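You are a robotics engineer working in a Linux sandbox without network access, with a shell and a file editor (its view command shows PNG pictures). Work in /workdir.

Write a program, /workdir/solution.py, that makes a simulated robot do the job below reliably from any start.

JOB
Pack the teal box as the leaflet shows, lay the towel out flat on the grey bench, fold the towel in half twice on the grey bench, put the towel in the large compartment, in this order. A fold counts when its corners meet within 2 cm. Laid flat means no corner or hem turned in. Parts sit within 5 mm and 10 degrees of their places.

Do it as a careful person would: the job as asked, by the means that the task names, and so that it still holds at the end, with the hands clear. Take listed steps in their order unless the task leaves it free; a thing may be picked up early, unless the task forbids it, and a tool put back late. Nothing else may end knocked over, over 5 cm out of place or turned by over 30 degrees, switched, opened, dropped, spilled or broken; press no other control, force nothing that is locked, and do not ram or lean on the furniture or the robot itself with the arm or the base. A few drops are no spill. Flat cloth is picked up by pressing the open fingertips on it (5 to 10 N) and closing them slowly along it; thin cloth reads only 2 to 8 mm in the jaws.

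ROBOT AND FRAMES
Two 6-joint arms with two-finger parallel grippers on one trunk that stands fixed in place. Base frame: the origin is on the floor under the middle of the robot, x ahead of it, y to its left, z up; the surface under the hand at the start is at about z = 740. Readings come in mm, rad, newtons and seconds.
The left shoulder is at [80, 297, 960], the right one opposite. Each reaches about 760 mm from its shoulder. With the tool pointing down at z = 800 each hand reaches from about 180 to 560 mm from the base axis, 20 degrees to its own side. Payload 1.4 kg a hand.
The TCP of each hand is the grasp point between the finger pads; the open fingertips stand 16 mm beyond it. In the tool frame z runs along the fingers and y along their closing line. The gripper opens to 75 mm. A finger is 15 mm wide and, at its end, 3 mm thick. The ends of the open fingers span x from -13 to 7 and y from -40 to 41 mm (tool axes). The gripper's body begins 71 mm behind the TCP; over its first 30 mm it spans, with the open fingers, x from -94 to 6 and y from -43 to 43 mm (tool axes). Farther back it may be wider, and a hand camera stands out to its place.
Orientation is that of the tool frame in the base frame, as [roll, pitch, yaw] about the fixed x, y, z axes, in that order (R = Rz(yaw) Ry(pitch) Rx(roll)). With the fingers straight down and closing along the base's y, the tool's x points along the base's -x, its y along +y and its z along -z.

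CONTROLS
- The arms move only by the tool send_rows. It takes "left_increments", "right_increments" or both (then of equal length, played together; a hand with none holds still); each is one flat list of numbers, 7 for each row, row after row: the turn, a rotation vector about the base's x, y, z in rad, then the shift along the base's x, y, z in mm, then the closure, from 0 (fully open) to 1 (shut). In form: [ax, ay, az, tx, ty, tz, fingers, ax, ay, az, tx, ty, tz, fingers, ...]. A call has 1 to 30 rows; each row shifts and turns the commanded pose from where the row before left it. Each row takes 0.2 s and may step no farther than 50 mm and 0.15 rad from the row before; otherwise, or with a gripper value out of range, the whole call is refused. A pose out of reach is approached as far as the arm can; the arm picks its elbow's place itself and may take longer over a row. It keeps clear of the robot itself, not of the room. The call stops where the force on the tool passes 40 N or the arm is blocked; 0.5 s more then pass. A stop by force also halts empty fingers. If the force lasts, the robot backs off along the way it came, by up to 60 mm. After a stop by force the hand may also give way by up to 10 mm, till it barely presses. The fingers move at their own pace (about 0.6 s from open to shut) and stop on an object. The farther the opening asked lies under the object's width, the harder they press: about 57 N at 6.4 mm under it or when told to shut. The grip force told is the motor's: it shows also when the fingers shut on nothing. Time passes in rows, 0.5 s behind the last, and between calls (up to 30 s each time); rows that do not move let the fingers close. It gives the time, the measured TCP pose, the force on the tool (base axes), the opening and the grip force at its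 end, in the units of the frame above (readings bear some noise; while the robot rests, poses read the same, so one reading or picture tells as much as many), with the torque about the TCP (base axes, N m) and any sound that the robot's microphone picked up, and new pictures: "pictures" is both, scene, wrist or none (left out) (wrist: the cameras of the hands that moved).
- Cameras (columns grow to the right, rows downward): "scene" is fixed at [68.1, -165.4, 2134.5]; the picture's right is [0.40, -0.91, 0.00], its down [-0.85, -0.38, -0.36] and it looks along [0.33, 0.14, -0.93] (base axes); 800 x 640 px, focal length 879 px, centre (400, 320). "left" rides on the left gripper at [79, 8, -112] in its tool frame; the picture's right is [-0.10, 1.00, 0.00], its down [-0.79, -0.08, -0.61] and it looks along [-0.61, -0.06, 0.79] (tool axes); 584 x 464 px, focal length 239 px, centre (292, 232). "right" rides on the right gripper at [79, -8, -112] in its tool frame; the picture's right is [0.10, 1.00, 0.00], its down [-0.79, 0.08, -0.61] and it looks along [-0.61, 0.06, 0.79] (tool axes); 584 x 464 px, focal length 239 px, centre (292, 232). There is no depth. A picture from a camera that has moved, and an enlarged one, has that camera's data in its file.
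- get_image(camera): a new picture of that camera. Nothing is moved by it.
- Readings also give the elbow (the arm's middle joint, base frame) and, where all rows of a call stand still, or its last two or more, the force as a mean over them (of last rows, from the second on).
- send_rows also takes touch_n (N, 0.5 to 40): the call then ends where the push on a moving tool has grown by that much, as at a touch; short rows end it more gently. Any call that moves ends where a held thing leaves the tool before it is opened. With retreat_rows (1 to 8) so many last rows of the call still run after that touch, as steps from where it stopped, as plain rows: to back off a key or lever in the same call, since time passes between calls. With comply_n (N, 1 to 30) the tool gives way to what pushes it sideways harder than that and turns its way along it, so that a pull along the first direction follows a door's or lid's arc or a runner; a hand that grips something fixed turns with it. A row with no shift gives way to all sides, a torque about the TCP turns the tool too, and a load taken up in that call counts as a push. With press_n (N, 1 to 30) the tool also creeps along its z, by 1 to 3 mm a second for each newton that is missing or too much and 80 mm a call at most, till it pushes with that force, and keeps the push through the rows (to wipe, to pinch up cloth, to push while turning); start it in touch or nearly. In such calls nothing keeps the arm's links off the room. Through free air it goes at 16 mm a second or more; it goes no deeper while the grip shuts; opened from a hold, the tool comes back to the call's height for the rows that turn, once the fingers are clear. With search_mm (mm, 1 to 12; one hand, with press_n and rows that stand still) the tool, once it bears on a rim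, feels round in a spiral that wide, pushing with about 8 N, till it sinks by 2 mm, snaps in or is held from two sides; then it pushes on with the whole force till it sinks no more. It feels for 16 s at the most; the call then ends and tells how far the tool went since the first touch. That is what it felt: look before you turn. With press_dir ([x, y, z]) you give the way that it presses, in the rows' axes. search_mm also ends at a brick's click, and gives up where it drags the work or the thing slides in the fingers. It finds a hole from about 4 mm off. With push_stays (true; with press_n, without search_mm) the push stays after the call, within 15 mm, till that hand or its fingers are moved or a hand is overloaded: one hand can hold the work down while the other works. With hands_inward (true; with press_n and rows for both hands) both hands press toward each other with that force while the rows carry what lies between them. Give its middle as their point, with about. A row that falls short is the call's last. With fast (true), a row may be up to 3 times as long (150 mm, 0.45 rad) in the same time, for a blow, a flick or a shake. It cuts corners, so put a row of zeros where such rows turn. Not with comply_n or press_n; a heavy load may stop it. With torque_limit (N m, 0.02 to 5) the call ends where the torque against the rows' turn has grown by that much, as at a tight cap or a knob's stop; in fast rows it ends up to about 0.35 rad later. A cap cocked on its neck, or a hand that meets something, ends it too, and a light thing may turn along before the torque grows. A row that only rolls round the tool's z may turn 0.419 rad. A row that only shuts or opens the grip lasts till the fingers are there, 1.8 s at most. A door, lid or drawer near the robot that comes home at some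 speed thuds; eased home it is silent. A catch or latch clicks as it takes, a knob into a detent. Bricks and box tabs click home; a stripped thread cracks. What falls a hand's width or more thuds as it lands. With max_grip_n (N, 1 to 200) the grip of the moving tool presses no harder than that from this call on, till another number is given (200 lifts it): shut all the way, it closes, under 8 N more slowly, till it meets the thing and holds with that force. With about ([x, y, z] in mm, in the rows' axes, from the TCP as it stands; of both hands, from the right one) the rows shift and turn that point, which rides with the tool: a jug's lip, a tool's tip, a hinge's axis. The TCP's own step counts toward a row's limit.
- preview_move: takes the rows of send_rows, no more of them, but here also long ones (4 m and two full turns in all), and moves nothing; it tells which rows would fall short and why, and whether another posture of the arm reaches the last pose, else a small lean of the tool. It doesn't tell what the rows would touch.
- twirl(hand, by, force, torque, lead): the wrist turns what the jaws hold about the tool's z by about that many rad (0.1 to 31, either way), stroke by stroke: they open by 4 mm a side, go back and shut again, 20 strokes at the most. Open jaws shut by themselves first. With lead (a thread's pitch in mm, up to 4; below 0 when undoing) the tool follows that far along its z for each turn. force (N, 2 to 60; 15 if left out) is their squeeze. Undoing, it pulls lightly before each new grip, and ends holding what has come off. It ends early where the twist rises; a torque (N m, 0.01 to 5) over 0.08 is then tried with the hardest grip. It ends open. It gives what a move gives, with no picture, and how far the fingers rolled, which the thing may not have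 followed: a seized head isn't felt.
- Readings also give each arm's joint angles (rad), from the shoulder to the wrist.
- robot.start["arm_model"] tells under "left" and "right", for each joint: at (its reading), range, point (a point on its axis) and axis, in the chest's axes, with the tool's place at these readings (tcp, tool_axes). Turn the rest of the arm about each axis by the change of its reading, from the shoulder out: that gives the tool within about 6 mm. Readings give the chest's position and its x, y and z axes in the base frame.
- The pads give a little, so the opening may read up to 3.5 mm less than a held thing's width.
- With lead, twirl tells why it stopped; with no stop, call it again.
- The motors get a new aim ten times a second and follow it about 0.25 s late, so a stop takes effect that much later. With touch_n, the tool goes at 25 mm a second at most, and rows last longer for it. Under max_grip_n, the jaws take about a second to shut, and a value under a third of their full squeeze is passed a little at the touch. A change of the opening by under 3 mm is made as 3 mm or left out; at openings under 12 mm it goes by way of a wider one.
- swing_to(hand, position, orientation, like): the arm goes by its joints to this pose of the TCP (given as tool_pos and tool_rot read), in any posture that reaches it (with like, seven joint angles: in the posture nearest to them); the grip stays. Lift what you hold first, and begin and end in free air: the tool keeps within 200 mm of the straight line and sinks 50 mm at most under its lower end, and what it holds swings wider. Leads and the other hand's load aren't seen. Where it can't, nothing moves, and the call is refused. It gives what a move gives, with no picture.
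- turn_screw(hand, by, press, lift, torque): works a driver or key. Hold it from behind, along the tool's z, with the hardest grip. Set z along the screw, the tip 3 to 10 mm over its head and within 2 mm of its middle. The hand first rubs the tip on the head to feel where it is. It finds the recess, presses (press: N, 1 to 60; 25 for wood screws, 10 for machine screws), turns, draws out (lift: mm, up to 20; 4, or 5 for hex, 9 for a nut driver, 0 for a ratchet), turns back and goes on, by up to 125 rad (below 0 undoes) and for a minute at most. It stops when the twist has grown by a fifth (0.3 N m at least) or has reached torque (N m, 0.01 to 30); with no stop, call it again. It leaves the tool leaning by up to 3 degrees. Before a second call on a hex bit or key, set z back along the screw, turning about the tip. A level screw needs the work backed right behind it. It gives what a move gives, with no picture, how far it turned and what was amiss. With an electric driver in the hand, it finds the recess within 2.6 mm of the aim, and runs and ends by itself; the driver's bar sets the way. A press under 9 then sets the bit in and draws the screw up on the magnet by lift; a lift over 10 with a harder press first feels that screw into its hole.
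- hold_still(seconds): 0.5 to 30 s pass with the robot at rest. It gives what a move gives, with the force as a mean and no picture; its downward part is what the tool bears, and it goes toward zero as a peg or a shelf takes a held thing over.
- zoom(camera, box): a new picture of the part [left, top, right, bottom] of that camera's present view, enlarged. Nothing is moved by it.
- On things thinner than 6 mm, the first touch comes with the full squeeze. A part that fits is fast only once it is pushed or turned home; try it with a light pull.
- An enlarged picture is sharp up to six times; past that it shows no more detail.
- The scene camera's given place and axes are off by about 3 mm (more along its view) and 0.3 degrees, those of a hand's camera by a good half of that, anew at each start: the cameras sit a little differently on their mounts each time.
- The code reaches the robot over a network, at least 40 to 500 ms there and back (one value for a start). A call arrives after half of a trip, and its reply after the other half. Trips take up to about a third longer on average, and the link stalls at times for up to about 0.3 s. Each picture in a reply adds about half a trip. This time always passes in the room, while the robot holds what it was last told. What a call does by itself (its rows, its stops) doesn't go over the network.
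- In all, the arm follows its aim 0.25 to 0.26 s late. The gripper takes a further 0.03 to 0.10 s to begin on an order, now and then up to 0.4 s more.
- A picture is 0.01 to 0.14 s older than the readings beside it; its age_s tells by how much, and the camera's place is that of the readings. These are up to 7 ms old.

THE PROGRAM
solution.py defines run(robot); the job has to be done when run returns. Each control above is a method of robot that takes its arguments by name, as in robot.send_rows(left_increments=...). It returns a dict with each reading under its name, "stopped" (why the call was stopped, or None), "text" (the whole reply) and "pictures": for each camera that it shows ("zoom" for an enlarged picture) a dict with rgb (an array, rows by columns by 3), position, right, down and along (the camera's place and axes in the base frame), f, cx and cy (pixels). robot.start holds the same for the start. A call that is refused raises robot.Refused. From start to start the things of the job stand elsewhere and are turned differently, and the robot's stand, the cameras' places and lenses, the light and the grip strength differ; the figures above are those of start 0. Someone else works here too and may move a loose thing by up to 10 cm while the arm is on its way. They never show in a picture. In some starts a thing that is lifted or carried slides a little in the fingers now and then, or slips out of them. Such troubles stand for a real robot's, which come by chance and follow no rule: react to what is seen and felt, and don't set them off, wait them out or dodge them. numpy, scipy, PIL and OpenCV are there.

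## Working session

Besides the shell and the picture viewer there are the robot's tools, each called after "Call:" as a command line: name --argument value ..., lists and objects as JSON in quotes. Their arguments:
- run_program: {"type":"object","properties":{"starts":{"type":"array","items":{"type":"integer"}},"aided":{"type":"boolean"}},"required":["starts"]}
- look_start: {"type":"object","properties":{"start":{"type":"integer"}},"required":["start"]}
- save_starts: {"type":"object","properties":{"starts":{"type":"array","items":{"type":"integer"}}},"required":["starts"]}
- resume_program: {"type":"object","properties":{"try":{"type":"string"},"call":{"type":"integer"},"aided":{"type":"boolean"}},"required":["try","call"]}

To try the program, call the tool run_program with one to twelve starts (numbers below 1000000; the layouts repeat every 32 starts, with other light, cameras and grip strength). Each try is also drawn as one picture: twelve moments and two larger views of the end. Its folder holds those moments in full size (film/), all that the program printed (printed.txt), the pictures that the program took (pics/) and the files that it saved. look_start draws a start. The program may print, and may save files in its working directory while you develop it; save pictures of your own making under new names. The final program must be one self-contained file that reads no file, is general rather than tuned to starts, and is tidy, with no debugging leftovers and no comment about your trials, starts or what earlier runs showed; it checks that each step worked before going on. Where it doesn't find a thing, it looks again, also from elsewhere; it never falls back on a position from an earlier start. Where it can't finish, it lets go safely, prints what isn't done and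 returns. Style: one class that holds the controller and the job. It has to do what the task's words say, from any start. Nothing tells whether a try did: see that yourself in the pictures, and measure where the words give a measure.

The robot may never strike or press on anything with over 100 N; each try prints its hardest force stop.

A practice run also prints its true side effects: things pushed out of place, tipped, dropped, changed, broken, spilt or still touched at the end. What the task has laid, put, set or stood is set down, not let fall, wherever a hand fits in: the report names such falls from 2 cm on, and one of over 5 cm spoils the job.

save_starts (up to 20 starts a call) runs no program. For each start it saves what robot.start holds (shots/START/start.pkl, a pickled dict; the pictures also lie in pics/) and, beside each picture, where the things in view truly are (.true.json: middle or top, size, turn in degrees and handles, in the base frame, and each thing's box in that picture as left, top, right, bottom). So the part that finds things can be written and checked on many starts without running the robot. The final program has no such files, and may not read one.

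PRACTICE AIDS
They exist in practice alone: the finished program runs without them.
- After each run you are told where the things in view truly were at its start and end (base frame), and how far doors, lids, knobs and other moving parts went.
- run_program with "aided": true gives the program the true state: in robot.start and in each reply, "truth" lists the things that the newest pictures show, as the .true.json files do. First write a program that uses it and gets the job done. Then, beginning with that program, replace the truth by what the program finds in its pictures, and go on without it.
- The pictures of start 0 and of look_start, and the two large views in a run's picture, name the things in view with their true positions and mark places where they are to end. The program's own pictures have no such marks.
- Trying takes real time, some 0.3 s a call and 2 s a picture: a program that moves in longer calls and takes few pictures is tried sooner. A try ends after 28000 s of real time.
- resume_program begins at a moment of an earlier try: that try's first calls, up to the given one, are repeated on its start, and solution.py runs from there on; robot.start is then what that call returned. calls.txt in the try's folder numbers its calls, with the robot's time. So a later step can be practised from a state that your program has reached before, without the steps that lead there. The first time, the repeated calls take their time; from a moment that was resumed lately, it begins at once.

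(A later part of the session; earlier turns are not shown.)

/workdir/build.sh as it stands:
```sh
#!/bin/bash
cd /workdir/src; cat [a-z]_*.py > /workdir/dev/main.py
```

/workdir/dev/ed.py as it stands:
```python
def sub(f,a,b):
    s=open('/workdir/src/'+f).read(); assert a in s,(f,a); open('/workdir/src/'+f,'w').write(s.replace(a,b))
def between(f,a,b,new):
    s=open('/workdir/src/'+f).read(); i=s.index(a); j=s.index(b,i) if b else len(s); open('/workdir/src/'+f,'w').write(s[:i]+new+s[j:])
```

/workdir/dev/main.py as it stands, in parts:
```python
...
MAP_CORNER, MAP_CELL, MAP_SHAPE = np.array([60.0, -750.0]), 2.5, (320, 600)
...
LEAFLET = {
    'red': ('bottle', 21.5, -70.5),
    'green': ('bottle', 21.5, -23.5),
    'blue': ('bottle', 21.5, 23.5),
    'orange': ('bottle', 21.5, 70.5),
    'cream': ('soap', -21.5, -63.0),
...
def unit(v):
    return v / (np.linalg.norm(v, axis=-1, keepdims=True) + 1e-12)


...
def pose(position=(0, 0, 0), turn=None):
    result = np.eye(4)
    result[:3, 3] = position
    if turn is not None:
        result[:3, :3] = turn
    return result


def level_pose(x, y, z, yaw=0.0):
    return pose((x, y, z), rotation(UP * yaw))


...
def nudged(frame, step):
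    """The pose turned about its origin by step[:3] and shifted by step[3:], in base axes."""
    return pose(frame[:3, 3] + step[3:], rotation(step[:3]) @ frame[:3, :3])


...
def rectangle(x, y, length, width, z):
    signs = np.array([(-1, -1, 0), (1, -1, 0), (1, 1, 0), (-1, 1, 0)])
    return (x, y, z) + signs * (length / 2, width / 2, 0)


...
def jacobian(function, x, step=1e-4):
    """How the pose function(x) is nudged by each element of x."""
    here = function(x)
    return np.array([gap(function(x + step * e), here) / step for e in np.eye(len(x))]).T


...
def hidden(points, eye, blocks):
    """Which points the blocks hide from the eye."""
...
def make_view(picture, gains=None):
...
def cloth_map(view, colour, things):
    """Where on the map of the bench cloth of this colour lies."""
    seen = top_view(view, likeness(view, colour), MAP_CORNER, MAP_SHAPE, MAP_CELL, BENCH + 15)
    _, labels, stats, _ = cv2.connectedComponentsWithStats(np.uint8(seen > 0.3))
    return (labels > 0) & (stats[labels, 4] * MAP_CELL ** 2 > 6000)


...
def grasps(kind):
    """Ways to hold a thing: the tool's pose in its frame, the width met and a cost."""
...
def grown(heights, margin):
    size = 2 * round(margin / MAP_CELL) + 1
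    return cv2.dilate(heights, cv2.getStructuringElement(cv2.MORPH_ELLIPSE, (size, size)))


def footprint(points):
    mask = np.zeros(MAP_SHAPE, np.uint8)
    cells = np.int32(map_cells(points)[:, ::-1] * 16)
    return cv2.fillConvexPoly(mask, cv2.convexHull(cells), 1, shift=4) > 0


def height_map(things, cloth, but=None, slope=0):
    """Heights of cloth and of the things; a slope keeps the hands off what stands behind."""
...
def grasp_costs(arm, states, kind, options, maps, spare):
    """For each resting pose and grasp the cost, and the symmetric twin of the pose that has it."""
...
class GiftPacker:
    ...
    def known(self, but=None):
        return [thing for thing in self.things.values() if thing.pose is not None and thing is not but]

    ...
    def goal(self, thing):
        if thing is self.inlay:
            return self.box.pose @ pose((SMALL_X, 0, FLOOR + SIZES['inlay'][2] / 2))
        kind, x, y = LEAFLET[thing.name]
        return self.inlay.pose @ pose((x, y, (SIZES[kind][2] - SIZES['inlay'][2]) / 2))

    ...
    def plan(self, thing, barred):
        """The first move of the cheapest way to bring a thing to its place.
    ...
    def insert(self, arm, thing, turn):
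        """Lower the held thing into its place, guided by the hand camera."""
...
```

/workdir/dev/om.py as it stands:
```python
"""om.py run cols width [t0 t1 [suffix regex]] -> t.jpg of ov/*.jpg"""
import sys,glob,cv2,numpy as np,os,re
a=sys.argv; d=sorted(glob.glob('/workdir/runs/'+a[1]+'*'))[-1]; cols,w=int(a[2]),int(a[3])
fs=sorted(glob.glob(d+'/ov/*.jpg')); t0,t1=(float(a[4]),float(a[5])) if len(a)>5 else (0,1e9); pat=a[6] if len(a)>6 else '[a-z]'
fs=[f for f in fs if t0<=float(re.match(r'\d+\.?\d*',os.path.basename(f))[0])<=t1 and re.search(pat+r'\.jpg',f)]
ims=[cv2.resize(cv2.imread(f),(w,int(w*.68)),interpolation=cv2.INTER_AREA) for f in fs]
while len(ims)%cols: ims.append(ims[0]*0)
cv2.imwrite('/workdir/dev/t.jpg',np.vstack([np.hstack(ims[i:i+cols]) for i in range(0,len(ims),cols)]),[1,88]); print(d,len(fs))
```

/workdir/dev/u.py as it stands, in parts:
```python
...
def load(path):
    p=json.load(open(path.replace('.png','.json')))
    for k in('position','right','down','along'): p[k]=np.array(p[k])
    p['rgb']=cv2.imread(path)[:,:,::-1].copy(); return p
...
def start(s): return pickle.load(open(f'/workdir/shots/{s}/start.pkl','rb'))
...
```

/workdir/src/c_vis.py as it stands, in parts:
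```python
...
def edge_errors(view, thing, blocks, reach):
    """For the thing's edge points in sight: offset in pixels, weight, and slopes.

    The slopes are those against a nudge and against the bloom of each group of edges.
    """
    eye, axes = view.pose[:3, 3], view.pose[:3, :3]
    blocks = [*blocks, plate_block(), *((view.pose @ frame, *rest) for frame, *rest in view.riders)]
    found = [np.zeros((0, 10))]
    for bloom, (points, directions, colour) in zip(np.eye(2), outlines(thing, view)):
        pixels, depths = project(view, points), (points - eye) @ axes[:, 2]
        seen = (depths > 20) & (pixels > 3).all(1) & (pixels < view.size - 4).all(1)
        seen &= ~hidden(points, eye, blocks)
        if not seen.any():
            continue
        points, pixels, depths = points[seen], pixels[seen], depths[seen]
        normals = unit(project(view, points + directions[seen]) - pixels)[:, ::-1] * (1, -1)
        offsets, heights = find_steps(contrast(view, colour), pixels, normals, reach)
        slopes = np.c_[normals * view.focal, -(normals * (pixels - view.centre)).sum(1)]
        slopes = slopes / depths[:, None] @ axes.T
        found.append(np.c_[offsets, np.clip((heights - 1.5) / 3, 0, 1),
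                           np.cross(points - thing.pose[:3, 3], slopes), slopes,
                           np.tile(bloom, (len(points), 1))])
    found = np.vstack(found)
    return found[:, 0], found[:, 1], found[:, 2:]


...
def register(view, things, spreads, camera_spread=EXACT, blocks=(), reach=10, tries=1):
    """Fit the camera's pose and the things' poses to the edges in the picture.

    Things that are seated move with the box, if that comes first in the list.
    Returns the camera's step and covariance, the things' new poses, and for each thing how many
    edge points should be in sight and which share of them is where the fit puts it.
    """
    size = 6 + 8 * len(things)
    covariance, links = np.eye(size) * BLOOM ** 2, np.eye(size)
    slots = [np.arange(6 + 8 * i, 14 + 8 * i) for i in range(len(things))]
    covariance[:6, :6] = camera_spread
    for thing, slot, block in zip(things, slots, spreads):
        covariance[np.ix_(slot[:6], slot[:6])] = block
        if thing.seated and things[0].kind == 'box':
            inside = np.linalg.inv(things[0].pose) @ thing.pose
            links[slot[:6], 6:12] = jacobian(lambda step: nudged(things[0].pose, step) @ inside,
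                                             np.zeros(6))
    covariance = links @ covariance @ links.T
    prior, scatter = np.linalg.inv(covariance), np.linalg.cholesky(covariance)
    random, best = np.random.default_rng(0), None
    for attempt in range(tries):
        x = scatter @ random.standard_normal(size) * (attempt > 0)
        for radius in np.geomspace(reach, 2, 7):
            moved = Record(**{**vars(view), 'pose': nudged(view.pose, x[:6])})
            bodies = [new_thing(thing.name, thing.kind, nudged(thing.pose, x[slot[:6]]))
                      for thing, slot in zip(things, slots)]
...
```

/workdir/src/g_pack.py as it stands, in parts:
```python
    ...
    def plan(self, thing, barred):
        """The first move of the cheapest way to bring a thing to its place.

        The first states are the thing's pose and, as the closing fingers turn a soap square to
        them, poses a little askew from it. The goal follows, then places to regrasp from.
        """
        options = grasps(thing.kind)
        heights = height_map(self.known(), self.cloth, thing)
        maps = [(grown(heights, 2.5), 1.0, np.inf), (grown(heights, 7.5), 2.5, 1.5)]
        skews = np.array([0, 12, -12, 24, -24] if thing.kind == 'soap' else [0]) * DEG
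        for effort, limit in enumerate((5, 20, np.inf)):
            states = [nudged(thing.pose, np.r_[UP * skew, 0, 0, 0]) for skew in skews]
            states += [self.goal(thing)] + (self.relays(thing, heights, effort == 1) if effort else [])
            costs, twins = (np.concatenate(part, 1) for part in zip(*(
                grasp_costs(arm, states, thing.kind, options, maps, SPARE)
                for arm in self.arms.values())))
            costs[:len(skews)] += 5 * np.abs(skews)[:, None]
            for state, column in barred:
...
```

View /workdir/runs/036_start1/film.png

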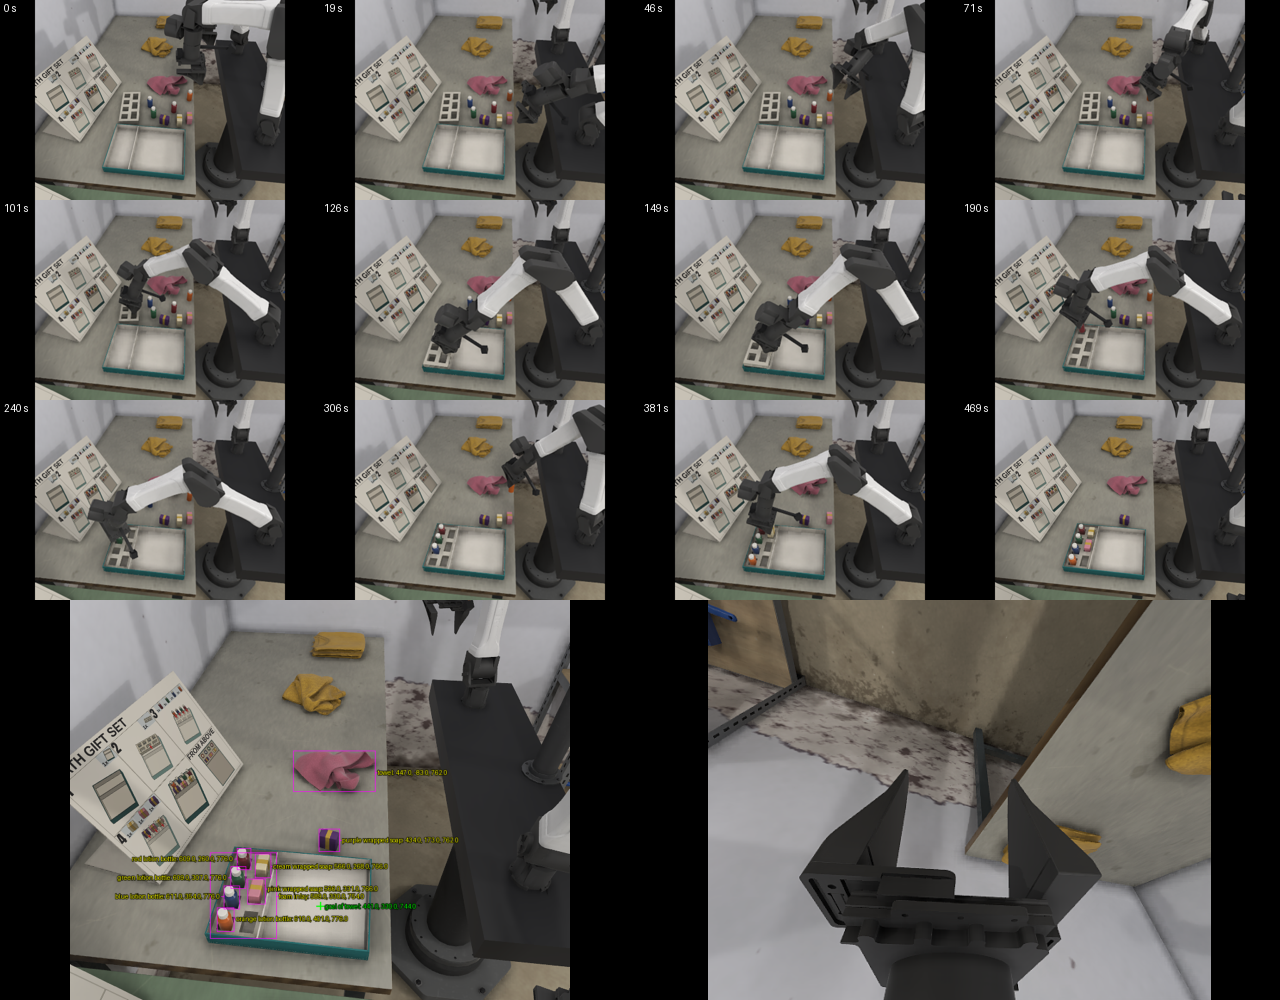

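```bash
cd /workdir; sed -n 436,461p runs/036_start1/log.txt | cut -c1-220; echo; grep -n -E "track inlay|track box" runs/036_start30/log.txt | cut -c1-150 | tail -26; grep TRUE runs/036_start30/log.txt | awk '{print $1,$3,$4,$5,$6}' | tr '\n' ';' | cut -c1-2500
```

```text
448 track pink 87 0.98 [570.7 327.9 766. ] [-1.2  0.5 -0. ]
448 seat pink [-1.2  0.5  0. ] 0.1
448 track purple 86 0.17 [571.  390.1 766. ] [-1.  -0.4 -0. ]
448 track purple 164 1.0 [440.  169.7 762. ] [ 0.  0. -0.]
448 plan purple 6 inf None
448 plan purple 602 inf None
448 plan purple 1723 inf None
448 SETBACK no hand reaches the purple
448 track box 465 0.99 [493.4 326.  740. ] [ 0. -0. -0.]
448 track inlay 238 0.87 [593.5 327.4 754. ] [-1.4  1.5 -0. ]
448 seat inlay [-1.4  1.5  0. ] 0.06
448 track red 75 0.96 [614.  258.1 776. ] [-0.9  1.2 -0. ]
448 seat red [-0.9  1.2 -0. ] 0.0
448 track green 77 0.74 [614.  305.1 776. ] [-1.   1.2 -0. ]
448 seat green [-1.   1.2  0. ] 0.0
448 track blue 77 0.84 [614.8 351.8 776. ] [-0.2  0.9 -0. ]
448 seat blue [-0.2  0.9 -0. ] 0.0
448 track orange 77 1.0 [614.  399.2 776. ] [-1.1  1.3 -0. ]
448 seat orange [-1.1  1.3  0. ] 0.0
448 track cream 86 0.98 [571.2 264.8 766. ] [-0.7  0.3 -0. ]
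448 seat cream [-0.7  0.3  0. ] 0.08
448 track pink 87 0.97 [570.7 328.  766. ] [-1.2  0.5 -0. ]
448 seat pink [-1.2  0.5  0. ] 0.08
448 track purple 86 0.15 [571.1 390.1 766. ] [-1.  -0.4 -0. ]
448 track purple 164 1.0 [440.  169.7 762. ] [ 0. -0. -0.]
448 plan purple 6 inf None

151:195 track inlay 308 1.0 [431.1 420.1 754. ] [-1.5 -1.1  0. ]
194:234 track box 458 0.97 [331.1 422.9 740. ] [-2.4 -1.1 -0. ]
195:234 track inlay 291 0.99 [431.1 420.1 754. ] [-1.5 -1.1  0. ]
238:274 track box 454 0.97 [331.1 422.9 740. ] [-2.6 -1.2 -0. ]
239:274 track inlay 256 0.97 [431.1 420.2 754. ] [-1.4 -1.   0. ]
284:319 track box 452 0.97 [331. 423. 740.] [-4.1 -0.4 -0. ]
285:319 track inlay 223 0.98 [431.1 420.1 754. ] [-1.4 -1.1  0. ]
320:349 track box 457 0.97 [331.  422.9 740. ] [-0.  -0.1 -0. ]
321:349 track inlay 229 0.99 [431.1 420.1 754. ] [-1.4 -1.1  0. ]
364:388 track box 452 0.96 [331.1 423.  740. ] [-1.2 -0.1 -0. ]
365:388 track inlay 191 0.99 [431.1 420.1 754. ] [-1.5 -1.1  0. ]
450:464 track box 453 0.95 [331.  422.9 740. ] [-0.5  0.  -0. ]
451:464 track inlay 167 0.94 [431.  420.1 754. ] [-1.5 -1.1  0. ]
545:548 track box 437 0.53 [344.1 422.9 740. ] [ 1.2 -1.1  0. ]
547:548 track box 452 0.96 [331. 423. 740.] [ 1. -5. -0.]
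548:548 track inlay 194 0.63 [431.  420.3 754. ] [-1.4 -1.   0. ]
648:647 track box 452 0.95 [330.9 422.9 740. ] [-9.5 -1.  -0. ]
649:647 track inlay 178 0.71 [430.9 420.2 754. ] [-1.5 -1.1  0. ]
756:751 track box 458 0.54 [338.9 422.9 740. ] [-2.5 -1.4 -0. ]
758:751 track box 456 0.95 [330.9 423.  740. ] [ 0.9 -5.  -0. ]
759:751 track inlay 192 0.64 [430.9 420.5 754. ] [-1.5 -0.9  0. ]
863:846 track box 441 0.53 [343.5 422.9 740. ] [ 0.8 -2.2  0. ]
865:846 track box 456 0.96 [330.9 423.1 740. ] [ 0.9 -5.  -0. ]
866:846 track inlay 201 0.62 [430.9 420.4 754. ] [-1.4 -1.1  0. ]
907:881 track box 453 0.95 [330.9 423.  740. ] [-0.6 -1.6 -0. ]
908:881 track inlay 152 0.92 [430.9 420.3 754. ] [-1.4 -1.1  0. ]
155 red [-0.1 0.8 -0.6];162 red [-0.4 0.1 -2.2];164 red [ 0.2 0.1;175 red [0.4 1. 9.4];178 red [-0.8 1. -1.1];187 red [-1.1 0.6 -0.4];207 green [-2.5 1. -0.1];212 green [-0.7 0.2 -0.8];214 green [-0.9 -0.1 -0.8];226 green [-1.2 0.2 -0.5];246 blue [-2.4 -0.1 -0.3];252 blue [ 0.3 -0.2;254 blue [ 0.4 -0.2;266 blue [ 0.6 -0.8;288 orange [-2.9 0.4 0.7];297 orange [0. 0.1 0.8];299 orange [ 0.2 -0.;310 orange [0.1 0.1 2.2];332 cream [ 2.2 2.5;339 cream [ 0.2 3.8;341 cream [-0.2 4.4 -9.8];361 cream [ 0.4 1.6;366 cream [-0.9 0.4 -1.3];368 cream [-0.8 0.7 -1.4];380 cream [-0. 0.6 -0.9];400 pink [-2. 1.5 0.1];405 pink [ 0.3 0.5;407 pink [-0.1 0.8 -1.8];413 pink [ 0.7 0.2;416 pink [-0.1 0.7 -0.6];417 pink [ 0.2 0.8;429 pink [ 0.3 0.8;431 pink [ 0.6 1.2;433 pink [-0. 0.9 -0.7];438 pink [-0.1 0.1 -1.4];441 pink [ 0.8 0.8;443 pink [ 0.3 0.5;454 pink [ 0.7 0.9;476 purple [-3. -0.8 0.1];482 purple [ 2.9 -0.;484 purple [ 4.3 -0.3;489 purple [ 5.2 0.6;491 purple [ 5.4 0.4;496 purple [ 4.2 0.1;498 purple [ 4.1 0.;499 purple [ 4. 0.2;511 purple [ 3.5 0.9;512 purple [ 3.9 -0.1;518 purple [ 2.5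 -0.2;520 purple [ 3.2 0.4;521 purple [ 2. 0.;529 purple [ 3.2 -0.1;534 purple [-4.6 0.5 -0.3];537 purple [-4.8 0.7 0.3];560 purple [-3.2 -0.5 -0.1];566 purple [ 1.9 -0.5;568 purple [ 2.5 -0.1;580 purple [ 2.3 0.5;582 purple [ 2.9 -0.1;589 purple [ 3.8 -0.;591 purple [ 5. 0.8;593 purple [ 5.6 0.;604 purple [ 4.4 0.9;606 purple [ 4. 0.7;608 purple [ 4.1 -0.2;613 purple [ 3.6 0.8;614 purple [ 3.9 -0.1;626 purple [ 2.8 0.9;632 purple [-3.9 0.5 -0.;634 purple [-4.3 0.2 -0.3];658 purple [-2.4 -1.1 -0.2];664 purple [ 2.2 0.3;666 purple [ 2.3 -0.3;678 purple [ 3.8 0.4;680 purple [ 4.8 0.1;691 purple [ 6. 0.;693 purple [ 5.4 0.6;695 purple [ 5.1 -0.2;707 purple [ 4.4 -0.1;709 purple [ 3.5 0.5;710 purple [ 4.2 0.1;718 purple [ 4. 0.4;719 purple [ 3.7 -0.2;721 purple [ 3.7 -0.5;730 purple [ 2.9 -0.5;736 purple [-3.3 0. 0.3];739 purple [-3.3 -0.2 0.;763 purple [-2.5 -0.7 -0.1];769 purple [ 2.8 -0.1;771 purple [ 4.4 -0.4;780 purple [ 5.4 0.3;782 purple [ 5. -0.5;784 purple [ 4.4 -0.6;789 purple [ 4. -0.1;791 purple [ 4. -0.2;792 purple [ 4.2 -0.5;799 purple [ 3.4 0.1;801 purple [ 3. 0.4;803 purple [ 3.8 -0.4;810 purple [ 4. -0.3;812 purple [ 3.5 0.4;814 purple [ 3.2 0.5;825 purple [ 4. -0.4;832 purple [-2.8 0.1 -0.1];834 purple [-3.3 -0.2 -0.2];858 purple [-3. -1.3 0.1];864 purple [ 1.7 -0.;866 purple [ 1.4 0.3;873 purple [ 2.5 0.;
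```

```bash
cd /workdir; ls runs/036_start1/pics | tail -5; grep -n errors runs/036_start1/log.txt | cut -c1-150 | sed -n '5p;10p'; cat > /tmp/p1.py <<'E'
import sys,pickle,json,glob; sys.path.insert(0,'/workdir/dev')
from main import *
from PIL import Image
np.set_printoptions(precision=1, suppress=True, linewidth=200)
f=sorted(glob.glob('/workdir/runs/036_start1/pics/*zoom*.png'))[-1]; j=json.load(open(f[:-4]+'.json')); print(f,j.keys())
st=pickle.load(open('/workdir/shots/1/start.pkl','rb'))
class R: start=st
s=GiftPacker(R()); s.note=lambda *a:print(*a)
pic=dict(j); pic['rgb']=np.array(Image.open(f))[:,:,:3]
v=make_view(pic,s.scene.gains)
c=cloth_map(v,'towel',[]); p=np.argwhere(c)*MAP_CELL+MAP_CORNER; print(p.min(0),p.max(0))
s.box.pose=level_pose(493.4,326,740,0); s.inlay.pose=s.goal(s.inlay); s.inlay.seated=True
for n in LEAFLET: s.things[n].pose=s.goal(s.things[n]); s.things[n].seated=True
print(s.inlay.pose[:3,3])
cv2.imwrite('/workdir/dev/t.jpg',np.hstack([cv2.resize(pic['rgb'][:,:,::-1],(500,400)),cv2.resize(cv2.cvtColor(np.uint8(c*255)[::-1,::-1],cv2.COLOR_GRAY2BGR),(750,400))]))
E
python /tmp/p1.py
```

```text
303_zoom.png
304_zoom.json
304_zoom.png
305_zoom.json
305_zoom.png
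31:46 errors [-0.9 -0.   0.6 -0.6 -2.4  3.4  5.9 -0.3  1.6  2.3 -0.6 -3. ] [0.1 0.2 0.5 0.6 0.1 0.2 0.9 1.  2.6 0.8 0.7 1.1]
51:81 errors [ 0.   0.1  0.1 -2.  -0.5 -1.1 -0.9 -7.2  1.1  2.   0.2 -1.6] [0.2 0.3 0.5 0.6 0.2 0.2 1.8 1.5 2.9 1.1 0.7 1.3]
/workdir/runs/036_start1/pics/305_zoom.png dict_keys(['position', 'right', 'down', 'along', 'f', 'cx', 'cy', 'age_s'])
[ 340.  -177.5] [562.5   2.5]
[594.9 326.  754. ]
```

```bash
cd /workdir; cat >> /tmp/p1.py <<'E'
s.cloth=c; s.ground[:]=footprint(rectangle(450,100,400,600,0))
D=np.r_[[DEG]*6,[1]*6]
s.arms['left'].errors=np.array([-0.9,0,.6,-.6,-2.4,3.4,5.9,-.3,1.6,2.3,-.6,-3])*D; s.arms['right'].errors=np.array([0,.1,.1,-2,-.5,-1.1,-.9,-7.2,1.1,2,.2,-1.6])*D
t=s.things['purple']; t.seated=False
for yaw in (-12,78):
  t.pose=level_pose(440,169.7,762,yaw*DEG)
  opts=grasps('soap'); h=height_map(s.known(),s.cloth,t); maps=[(grown(h,2.5),1.0,np.inf),(grown(h,7.5),2.5,1.5)]
  for a in s.arms.values():
    cs,_=grasp_costs(a,[t.pose,s.goal(t)],'soap',opts,maps,SPARE); print(yaw,a.hand,[np.nonzero(np.isfinite(r))[0].tolist() for r in cs])
  try: s.plan(t,set())
  except Setback as e: print(e)
E
python /tmp/p1.py; grep -n -E "plan (pink|cream)" runs/036_start1/log.txt; grep -n -E "track (box|purple)" runs/036_start1/log.txt | sed -n '1,8p'; python dev/om.py 036_start30 2 900 482 491.5 '\d'
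```

```text
/workdir/runs/036_start1/pics/305_zoom.png dict_keys(['position', 'right', 'down', 'along', 'f', 'cx', 'cy', 'age_s'])
[ 340.  -177.5] [562.5   2.5]
[594.9 326.  754. ]
-12 left [[19, 20, 21, 22, 23, 24, 25, 26, 27, 28, 29, 30, 31, 32, 33, 54, 55, 56, 57, 58, 59, 60, 61, 62, 63, 64, 65, 66, 67, 68, 69, 70, 71, 72, 73, 74, 75], [24, 25, 26, 27, 28, 60, 61, 62, 63, 64, 68, 69, 70, 71]]
-12 right [[71, 72, 73, 74, 75, 76], []]
plan purple 6 1.6844108442253862 [('left', 24, 0, [573.0, 389.0, 766.0], 0)]
78 left [[11, 12, 13, 14, 15, 16, 17, 18, 19, 20, 21, 22, 23, 24, 25, 26, 27, 28, 29, 30, 31, 32, 62, 63, 64, 65, 66, 67, 68, 69, 70, 71, 72, 73, 74, 75, 76], [24, 25, 26, 27, 28, 60, 61, 62, 63, 64, 68, 69, 70, 71]]
78 right [[28, 29, 30, 31, 32, 33], []]
plan purple 6 2.0896747392341695 [('left', 24, 0, [573.0, 389.0, 766.0], 0)]
291:337 plan cream 6 1.64 [('left', 24, 0, [572.0, 264.0, 766.0], 0)]
344:395 plan pink 6 0.17 [('left', 24, 0, [572.0, 327.0, 766.0], 0)]
2:6 track box 468 0.89 [494.4 327.7 740. ] [-6.6 -4.3 -0. ]
3:6 track box 468 1.0 [494.6 326.8 738.7] [ 0.2 -0.9 -1.3]
4:6 track box 468 1.0 [494.6 326.7 740. ] [-0. -0. -0.]
21:6 track purple 164 1.0 [440.1 169.6 762. ] [ 0.5  0.7 -0. ]
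32:51 track box 468 1.0 [494.6 326.7 740. ] [ 0. -0. -0.]
41:51 track purple 164 1.0 [440.1 169.6 762. ] [ 0.  0. -0.]
52:88 track box 468 1.0 [494.6 326.7 740. ] [-0.  0. -0.]
61:88 track purple 164 1.0 [440.1 169.6 762. ] [ 0.1  0.  -0. ]
/workdir/runs/036_start30 4
```

View /workdir/dev/t.jpg

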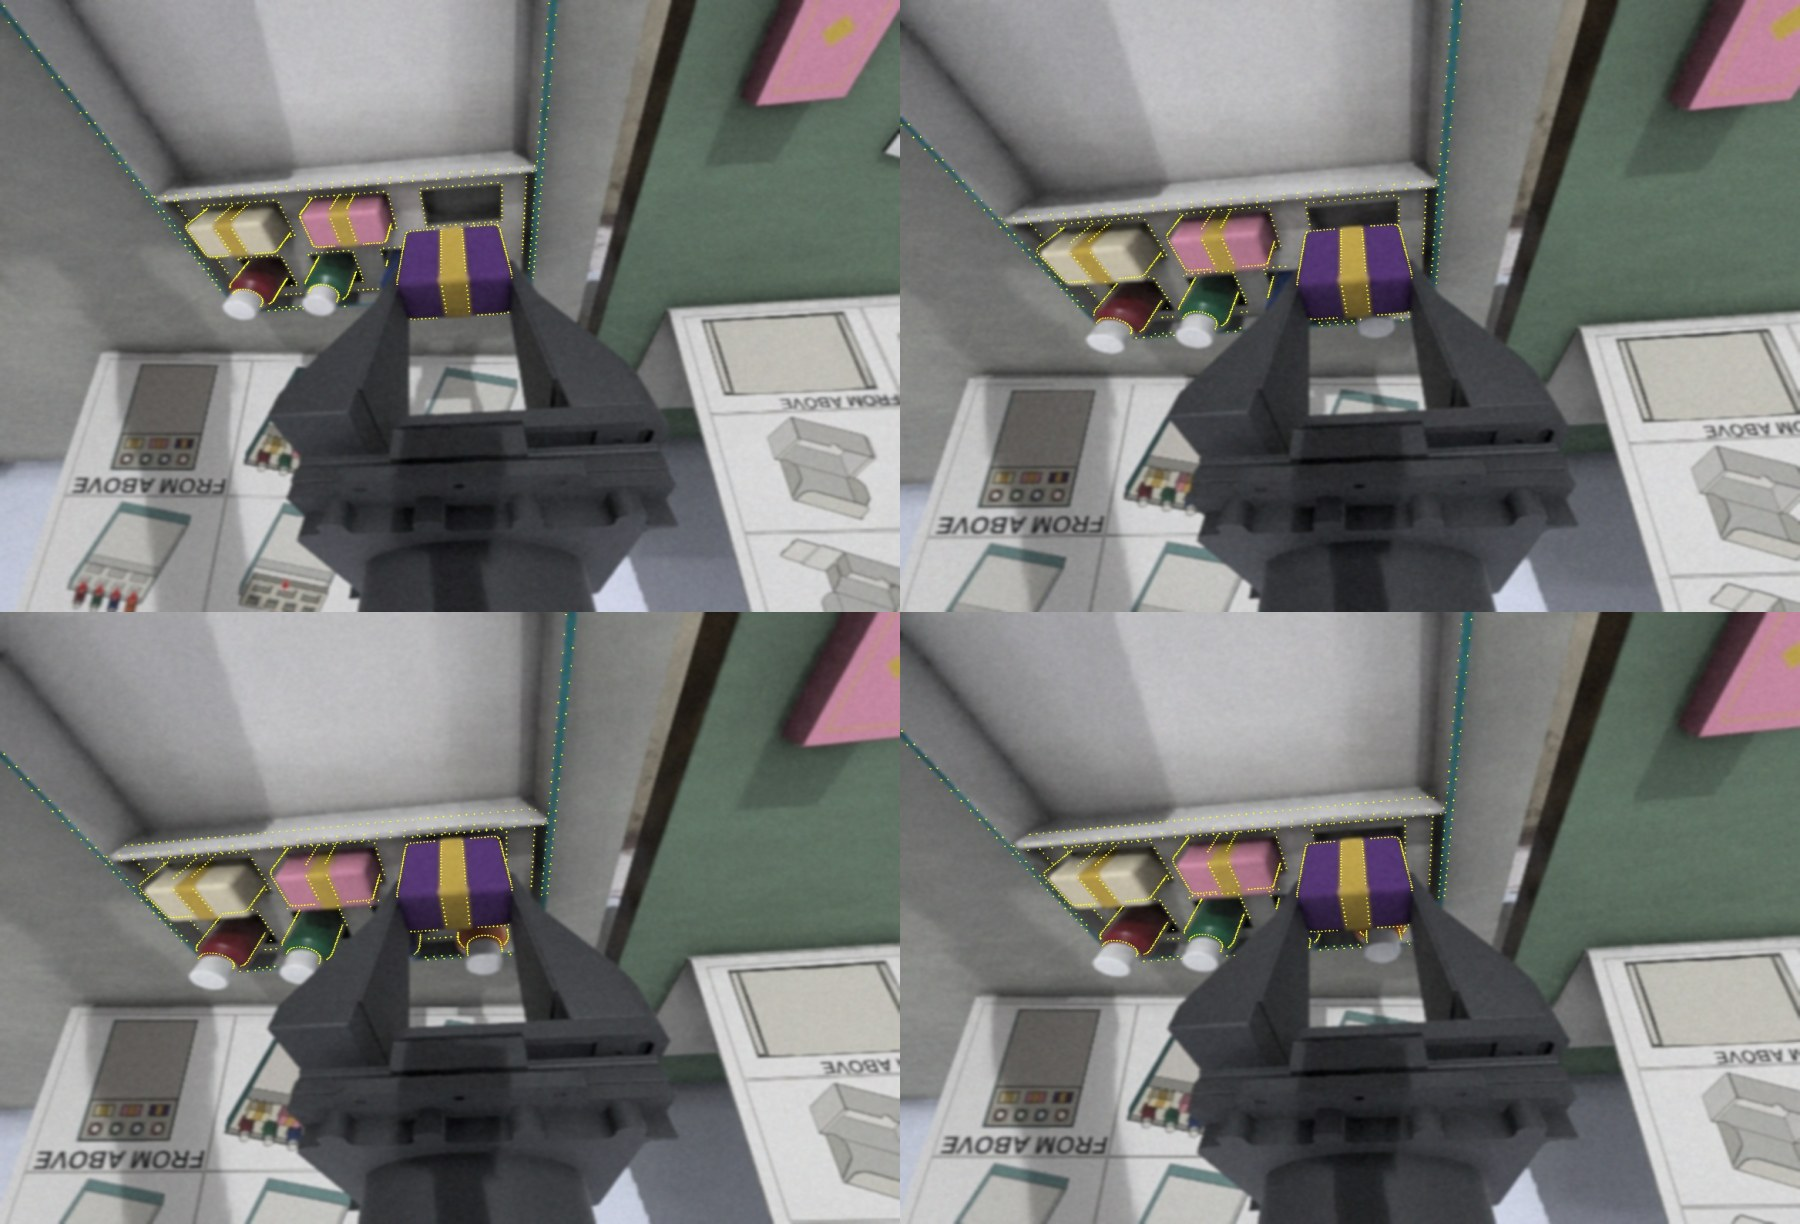

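```bash
cd /workdir; python - <<'E'
import cv2,glob,numpy as np
fs=[f for f in sorted(glob.glob('runs/036_start30/ov/*.jpg')) if f[-5].isdigit()]
t=lambda f: float(f.split('/')[-1][:-4])
sel=[min(fs,key=lambda f:abs(t(f)-k)) for k in (482,484,491,496)]; print(sel)
ims=[cv2.resize(cv2.imread(f)[210:450,400:760],None,fx=2.4,fy=2.4,interpolation=cv2.INTER_CUBIC) for f in sel]
cv2.imwrite('dev/t.jpg',np.vstack([np.hstack(ims[:2]),np.hstack(ims[2:])]))
E
grep -n -E "^(40[0-9]|41[0-9]) " runs/036_start30/log.txt | grep -v hold| cut -c1-200; sed -n 424,436p runs/036_start1/log.txt | cut -c1-200; grep -n "track purple\|find purple" runs/036_start1/log.txt | sed -n 10,24p
```

```text
['runs/036_start30/ov/0482.1.jpg', 'runs/036_start30/ov/0484.0.jpg', 'runs/036_start30/ov/0490.6.jpg', 'runs/036_start30/ov/0495.8.jpg']
387:400 grip 41.3 34.1
389:400 look left [ 0.   0.   0.3 -0.3  0.2  0.1] {'box': (79, 0.67), 'inlay': (38, 1.0), 'orange': (29, 1.0), 'purple': (83, 0.99)}
390:400 TRUE pink [-2.   1.5  0.1] 762.0 0 0.21
392:405 look left [-0.2 -0.1  0.  -0.2 -0.   0.6] {'box': (214, 0.92), 'inlay': (169, 0.89), 'red': (50, 0.68), 'orange': (55, 1.0), 'cream': (98, 1.0)}
393:405 TRUE pink [ 0.3  0.5 -1.2] 839.0 0 0.32
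395:407 look left [-0.3 -0.  -0.   0.   0.   0.7] {'box': (218, 0.9), 'inlay': (142, 0.9), 'red': (43, 0.93), 'green': (7, 0.71), 'blue': (9, 0.07), 'orange': (44, 0.93), 'cream': (97, 1.0)}
396:407 TRUE pink [-0.1  0.8 -1.8] 810.0 0 0.37
397:409 approach [-0.1  1.1 -1.8]
398:411 stage (13,) [-2.5 -0.4  4.9] [-0.1 -1.   5.4]
399:413 stage 0 [-1.5 -0.9 17. ] [-1.2 -0.9 11.3]
401:413 look left [-0.3 -0.1  0.   0.1 -0.1  2. ] {'box': (212, 0.87), 'inlay': (123, 0.94), 'red': (33, 0.89), 'green': (32, 0.44), 'blue': (32, 0.66), 'orange': (46, 0.8), 'cream': (88, 1.0)}
402:413 TRUE pink [ 0.7  0.2 -1.2] 786.0 1 0.04
403:413 not in [-0.  -0.  -0.  -1.8 -1.3 18.8]
405:416 look left [-0.2 -0.2 -0.   0.1 -0.  -0.3] {'box': (219, 0.9), 'inlay': (119, 0.95), 'red': (30, 0.9), 'green': (34, 0.53), 'blue': (30, 0.65), 'orange': (43, 0.85), 'cream': (85, 0.97)}
406:416 TRUE pink [-0.1  0.7 -0.6] 796.0 2 1.16
408:417 look left [-0.3 -0.2  0.  -0.1  0.1 -0.4] {'box': (218, 0.91), 'inlay': (143, 0.91), 'red': (32, 0.88), 'green': (22, 0.59), 'blue': (25, 0.6), 'orange': (44, 0.86), 'cream': (96, 0.99)}
409:417 TRUE pink [ 0.2  0.8 -1.9] 804.0 1 1.05
410:419 approach [-1.3  0.6 -1.4]
448 track inlay 238 0.87 [593.5 327.4 754. ] [-1.4  1.4 -0. ]
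448 seat inlay [-1.4  1.4  0. ] 0.07
448 track red 74 0.96 [614.  258.1 776. ] [-0.9  1.2 -0. ]
448 seat red [-0.9  1.2 -0. ] 0.0
448 track green 77 0.78 [614.  305.1 776. ] [-0.9  1.2 -0. ]
448 seat green [-0.9  1.2 -0. ] 0.0
448 track blue 77 0.83 [614.8 351.8 776. ] [-0.2  0.9 -0. ]
448 seat blue [-0.2  0.9 -0. ] 0.0
448 track orange 77 1.0 [613.9 399.2 776. ] [-1.1  1.3 -0. ]
448 seat orange [-1.1  1.3  0. ] 0.0
448 track cream 86 1.0 [571.3 264.8 766. ] [-0.6  0.4 -0. ]
448 seat cream [-0.6  0.4  0. ] 0.12
448 track pink 87 0.98 [570.7 327.9 766. ] [-1.2  0.5 -0. ]
207:249 track purple 164 1.0 [440.1 169.7 762. ] [-0.   0.1 -0. ]
246:289 track purple 86 0.21 [571.4 390.  766. ] [-1.  -0.4 -0. ]
247:289 track purple 164 1.0 [440.2 169.6 762. ] [ 0.1 -0.  -0. ]
289:337 track purple 86 0.13 [571.2 390.3 766. ] [-0.8 -0.2 -0. ]
290:337 track purple 164 1.0 [440.1 169.6 762. ] [-0.1 -0.  -0. ]
342:395 track purple 86 0.14 [571.3 390.2 766. ] [-0.8 -0.2 -0. ]
343:395 track purple 164 1.0 [440.1 169.6 762. ] [ 0.  0. -0.]
396:448 track purple 86 0.1 [571.6 390.3 766. ] [-0.5 -0.2 -0. ]
397:448 track purple 164 1.0 [440.1 169.7 762. ] [-0.  0. -0.]
417:448 track purple 86 0.13 [571.3 390.1 766. ] [-0.7 -0.3 -0. ]
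418:448 track purple 164 1.0 [440.  169.6 762. ] [-0.1 -0.  -0. ]
438:448 track purple 86 0.17 [571.  390.1 766. ] [-1.  -0.4 -0. ]
439:448 track purple 164 1.0 [440.  169.7 762. ] [ 0.  0. -0.]
459:448 track purple 86 0.15 [571.1 390.1 766. ] [-1.  -0.4 -0. ]
460:448 track purple 164 1.0 [440.  169.7 762. ] [ 0. -0. -0.]
```

View /workdir/dev/t.jpg

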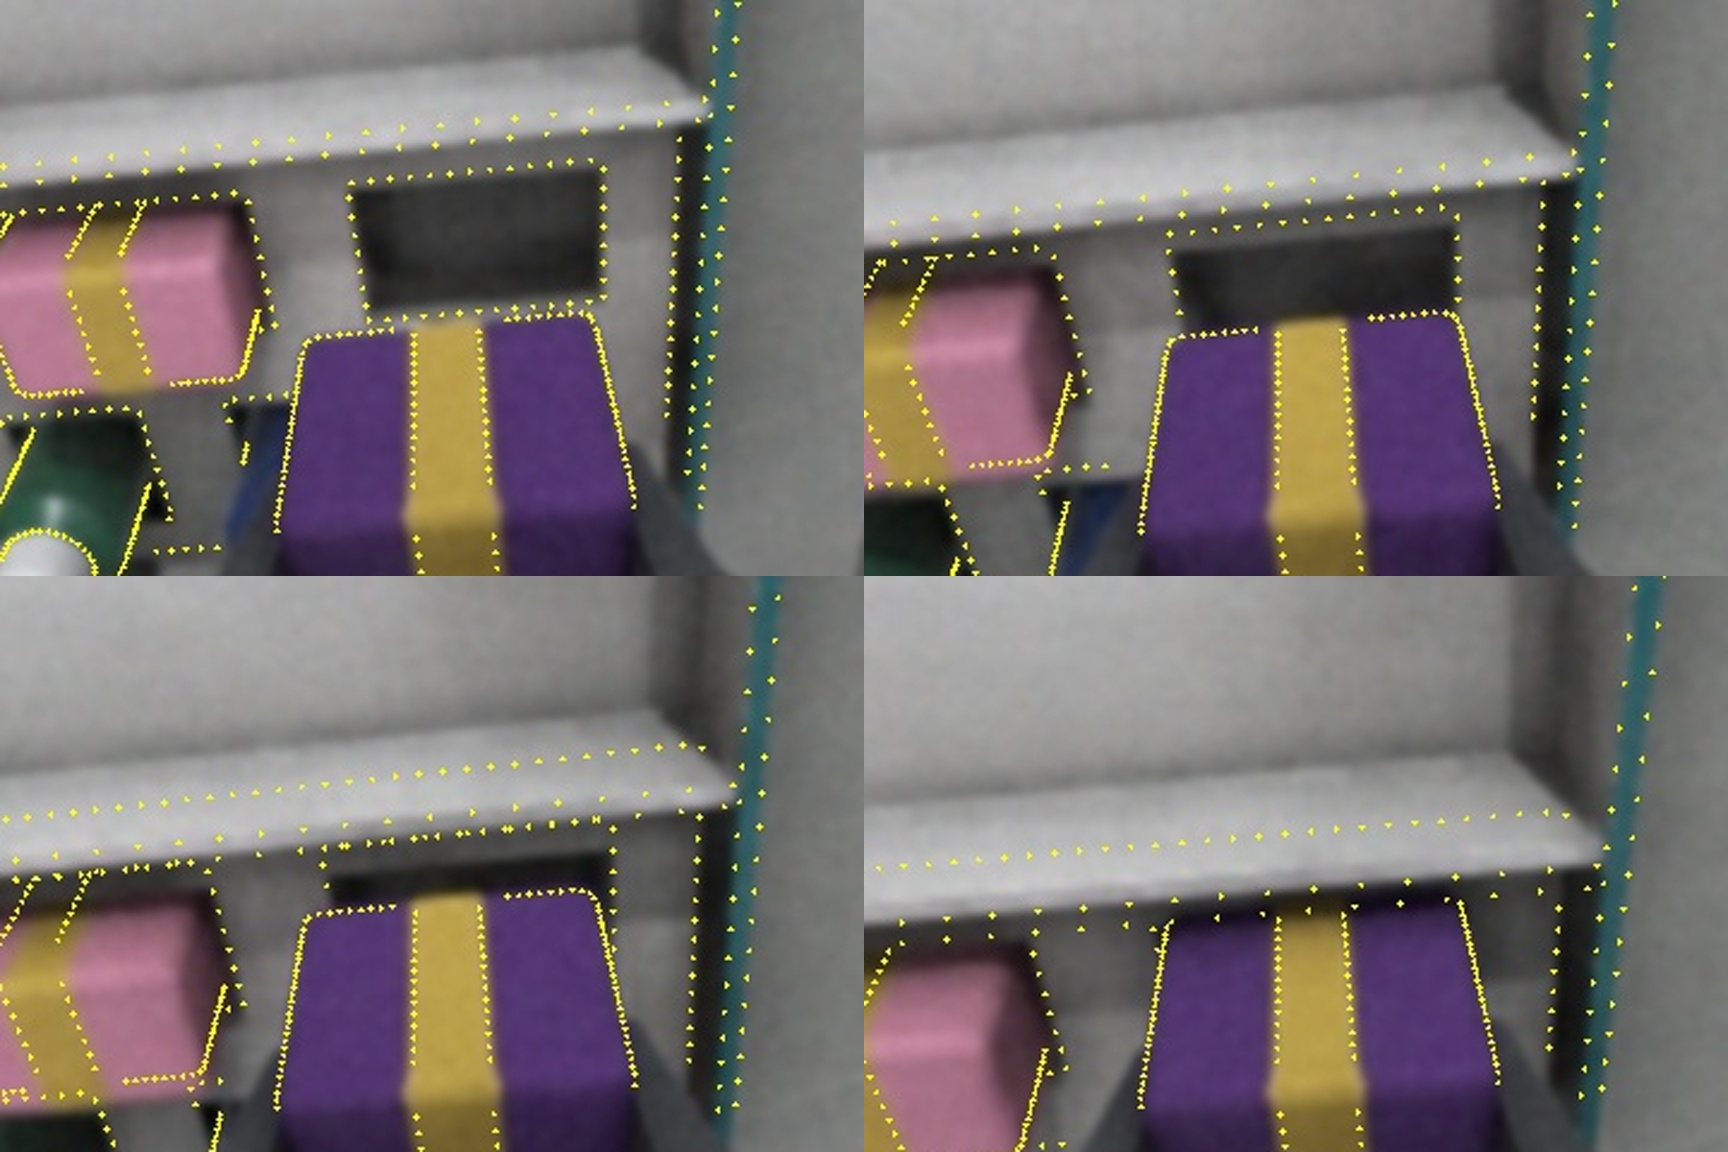

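```bash
cd /workdir; sed -i 's/s.inlay.pose=s.goal(s.inlay);/s.inlay.pose=shifted(s.goal(s.inlay),(-1.4,1.4,0));/' /tmp/p1.py; python /tmp/p1.py | tail -4
python - <<'E'
import sys; sys.path.insert(0,'/workdir/dev')
from ed import *
sub('g_pack.py',"""        maps = [(grown(heights, 2.5), 1.0, np.inf), (grown(heights, 7.5), 2.5, 1.5)]
""","""        maps = [(heights, 1.0, np.inf), (grown(heights, 2.5), 1.0, 8.0),
                (grown(heights, 7.5), 2.5, 1.5)]
""")
sub('c_vis.py',"""        seen &= ~hidden(points, eye, blocks)
""","""        seen &= ~hidden(points, eye, blocks)
        if thing.kind == 'inlay':
            # Just behind the bright divider, its edge would be taken for that of a recess.
            seen &= ~hidden(points + 6 * unit((eye - points) * (1, 1, 0)), eye, blocks)
""")
between('c_vis.py',"        if thing.seated and things[0].kind == 'box':","    covariance = links @","""        holder = kinds.get('box' if thing.kind == 'inlay' else 'inlay')
        if thing.seated and holder is not None:
            frame = things[holder].pose
            inside = np.linalg.inv(frame) @ thing.pose
            links[slot[:6]] += (jacobian(lambda step: nudged(frame, step) @ inside, np.zeros(6))
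                                @ links[slots[holder][:6]])
""")
sub('c_vis.py',"""    covariance[:6, :6] = camera_spread
""","""    covariance[:6, :6] = camera_spread
    kinds = {thing.kind: i for i, thing in enumerate(things)}
""")
sub('c_vis.py',"Things that are seated move with the box, if that comes first in the list.","Seated parts move with the inlay, and the seated inlay moves with the box.")
E
./build.sh; python /tmp/p1.py | tail -4 | cut -c1-200
```

```text
plan purple 6 inf None
plan purple 1049 inf None
plan purple 2910 inf None
no hand reaches the purple
78 left [[11, 12, 13, 14, 15, 16, 17, 18, 19, 20, 21, 22, 23, 24, 25, 26, 27, 28, 29, 30, 31, 32, 62, 63, 64, 65, 66, 67, 68, 69, 70, 71, 72, 73, 74, 75, 76], []]
78 right [[28, 29, 30, 31, 32, 33], []]
plan purple 6 10.062084252110964 [('left', 24, 0, [572.0, 390.0, 766.0], 0)]
plan purple 1049 10.062084252110964 [('left', 24, 0, [572.0, 390.0, 766.0], 0)]
```

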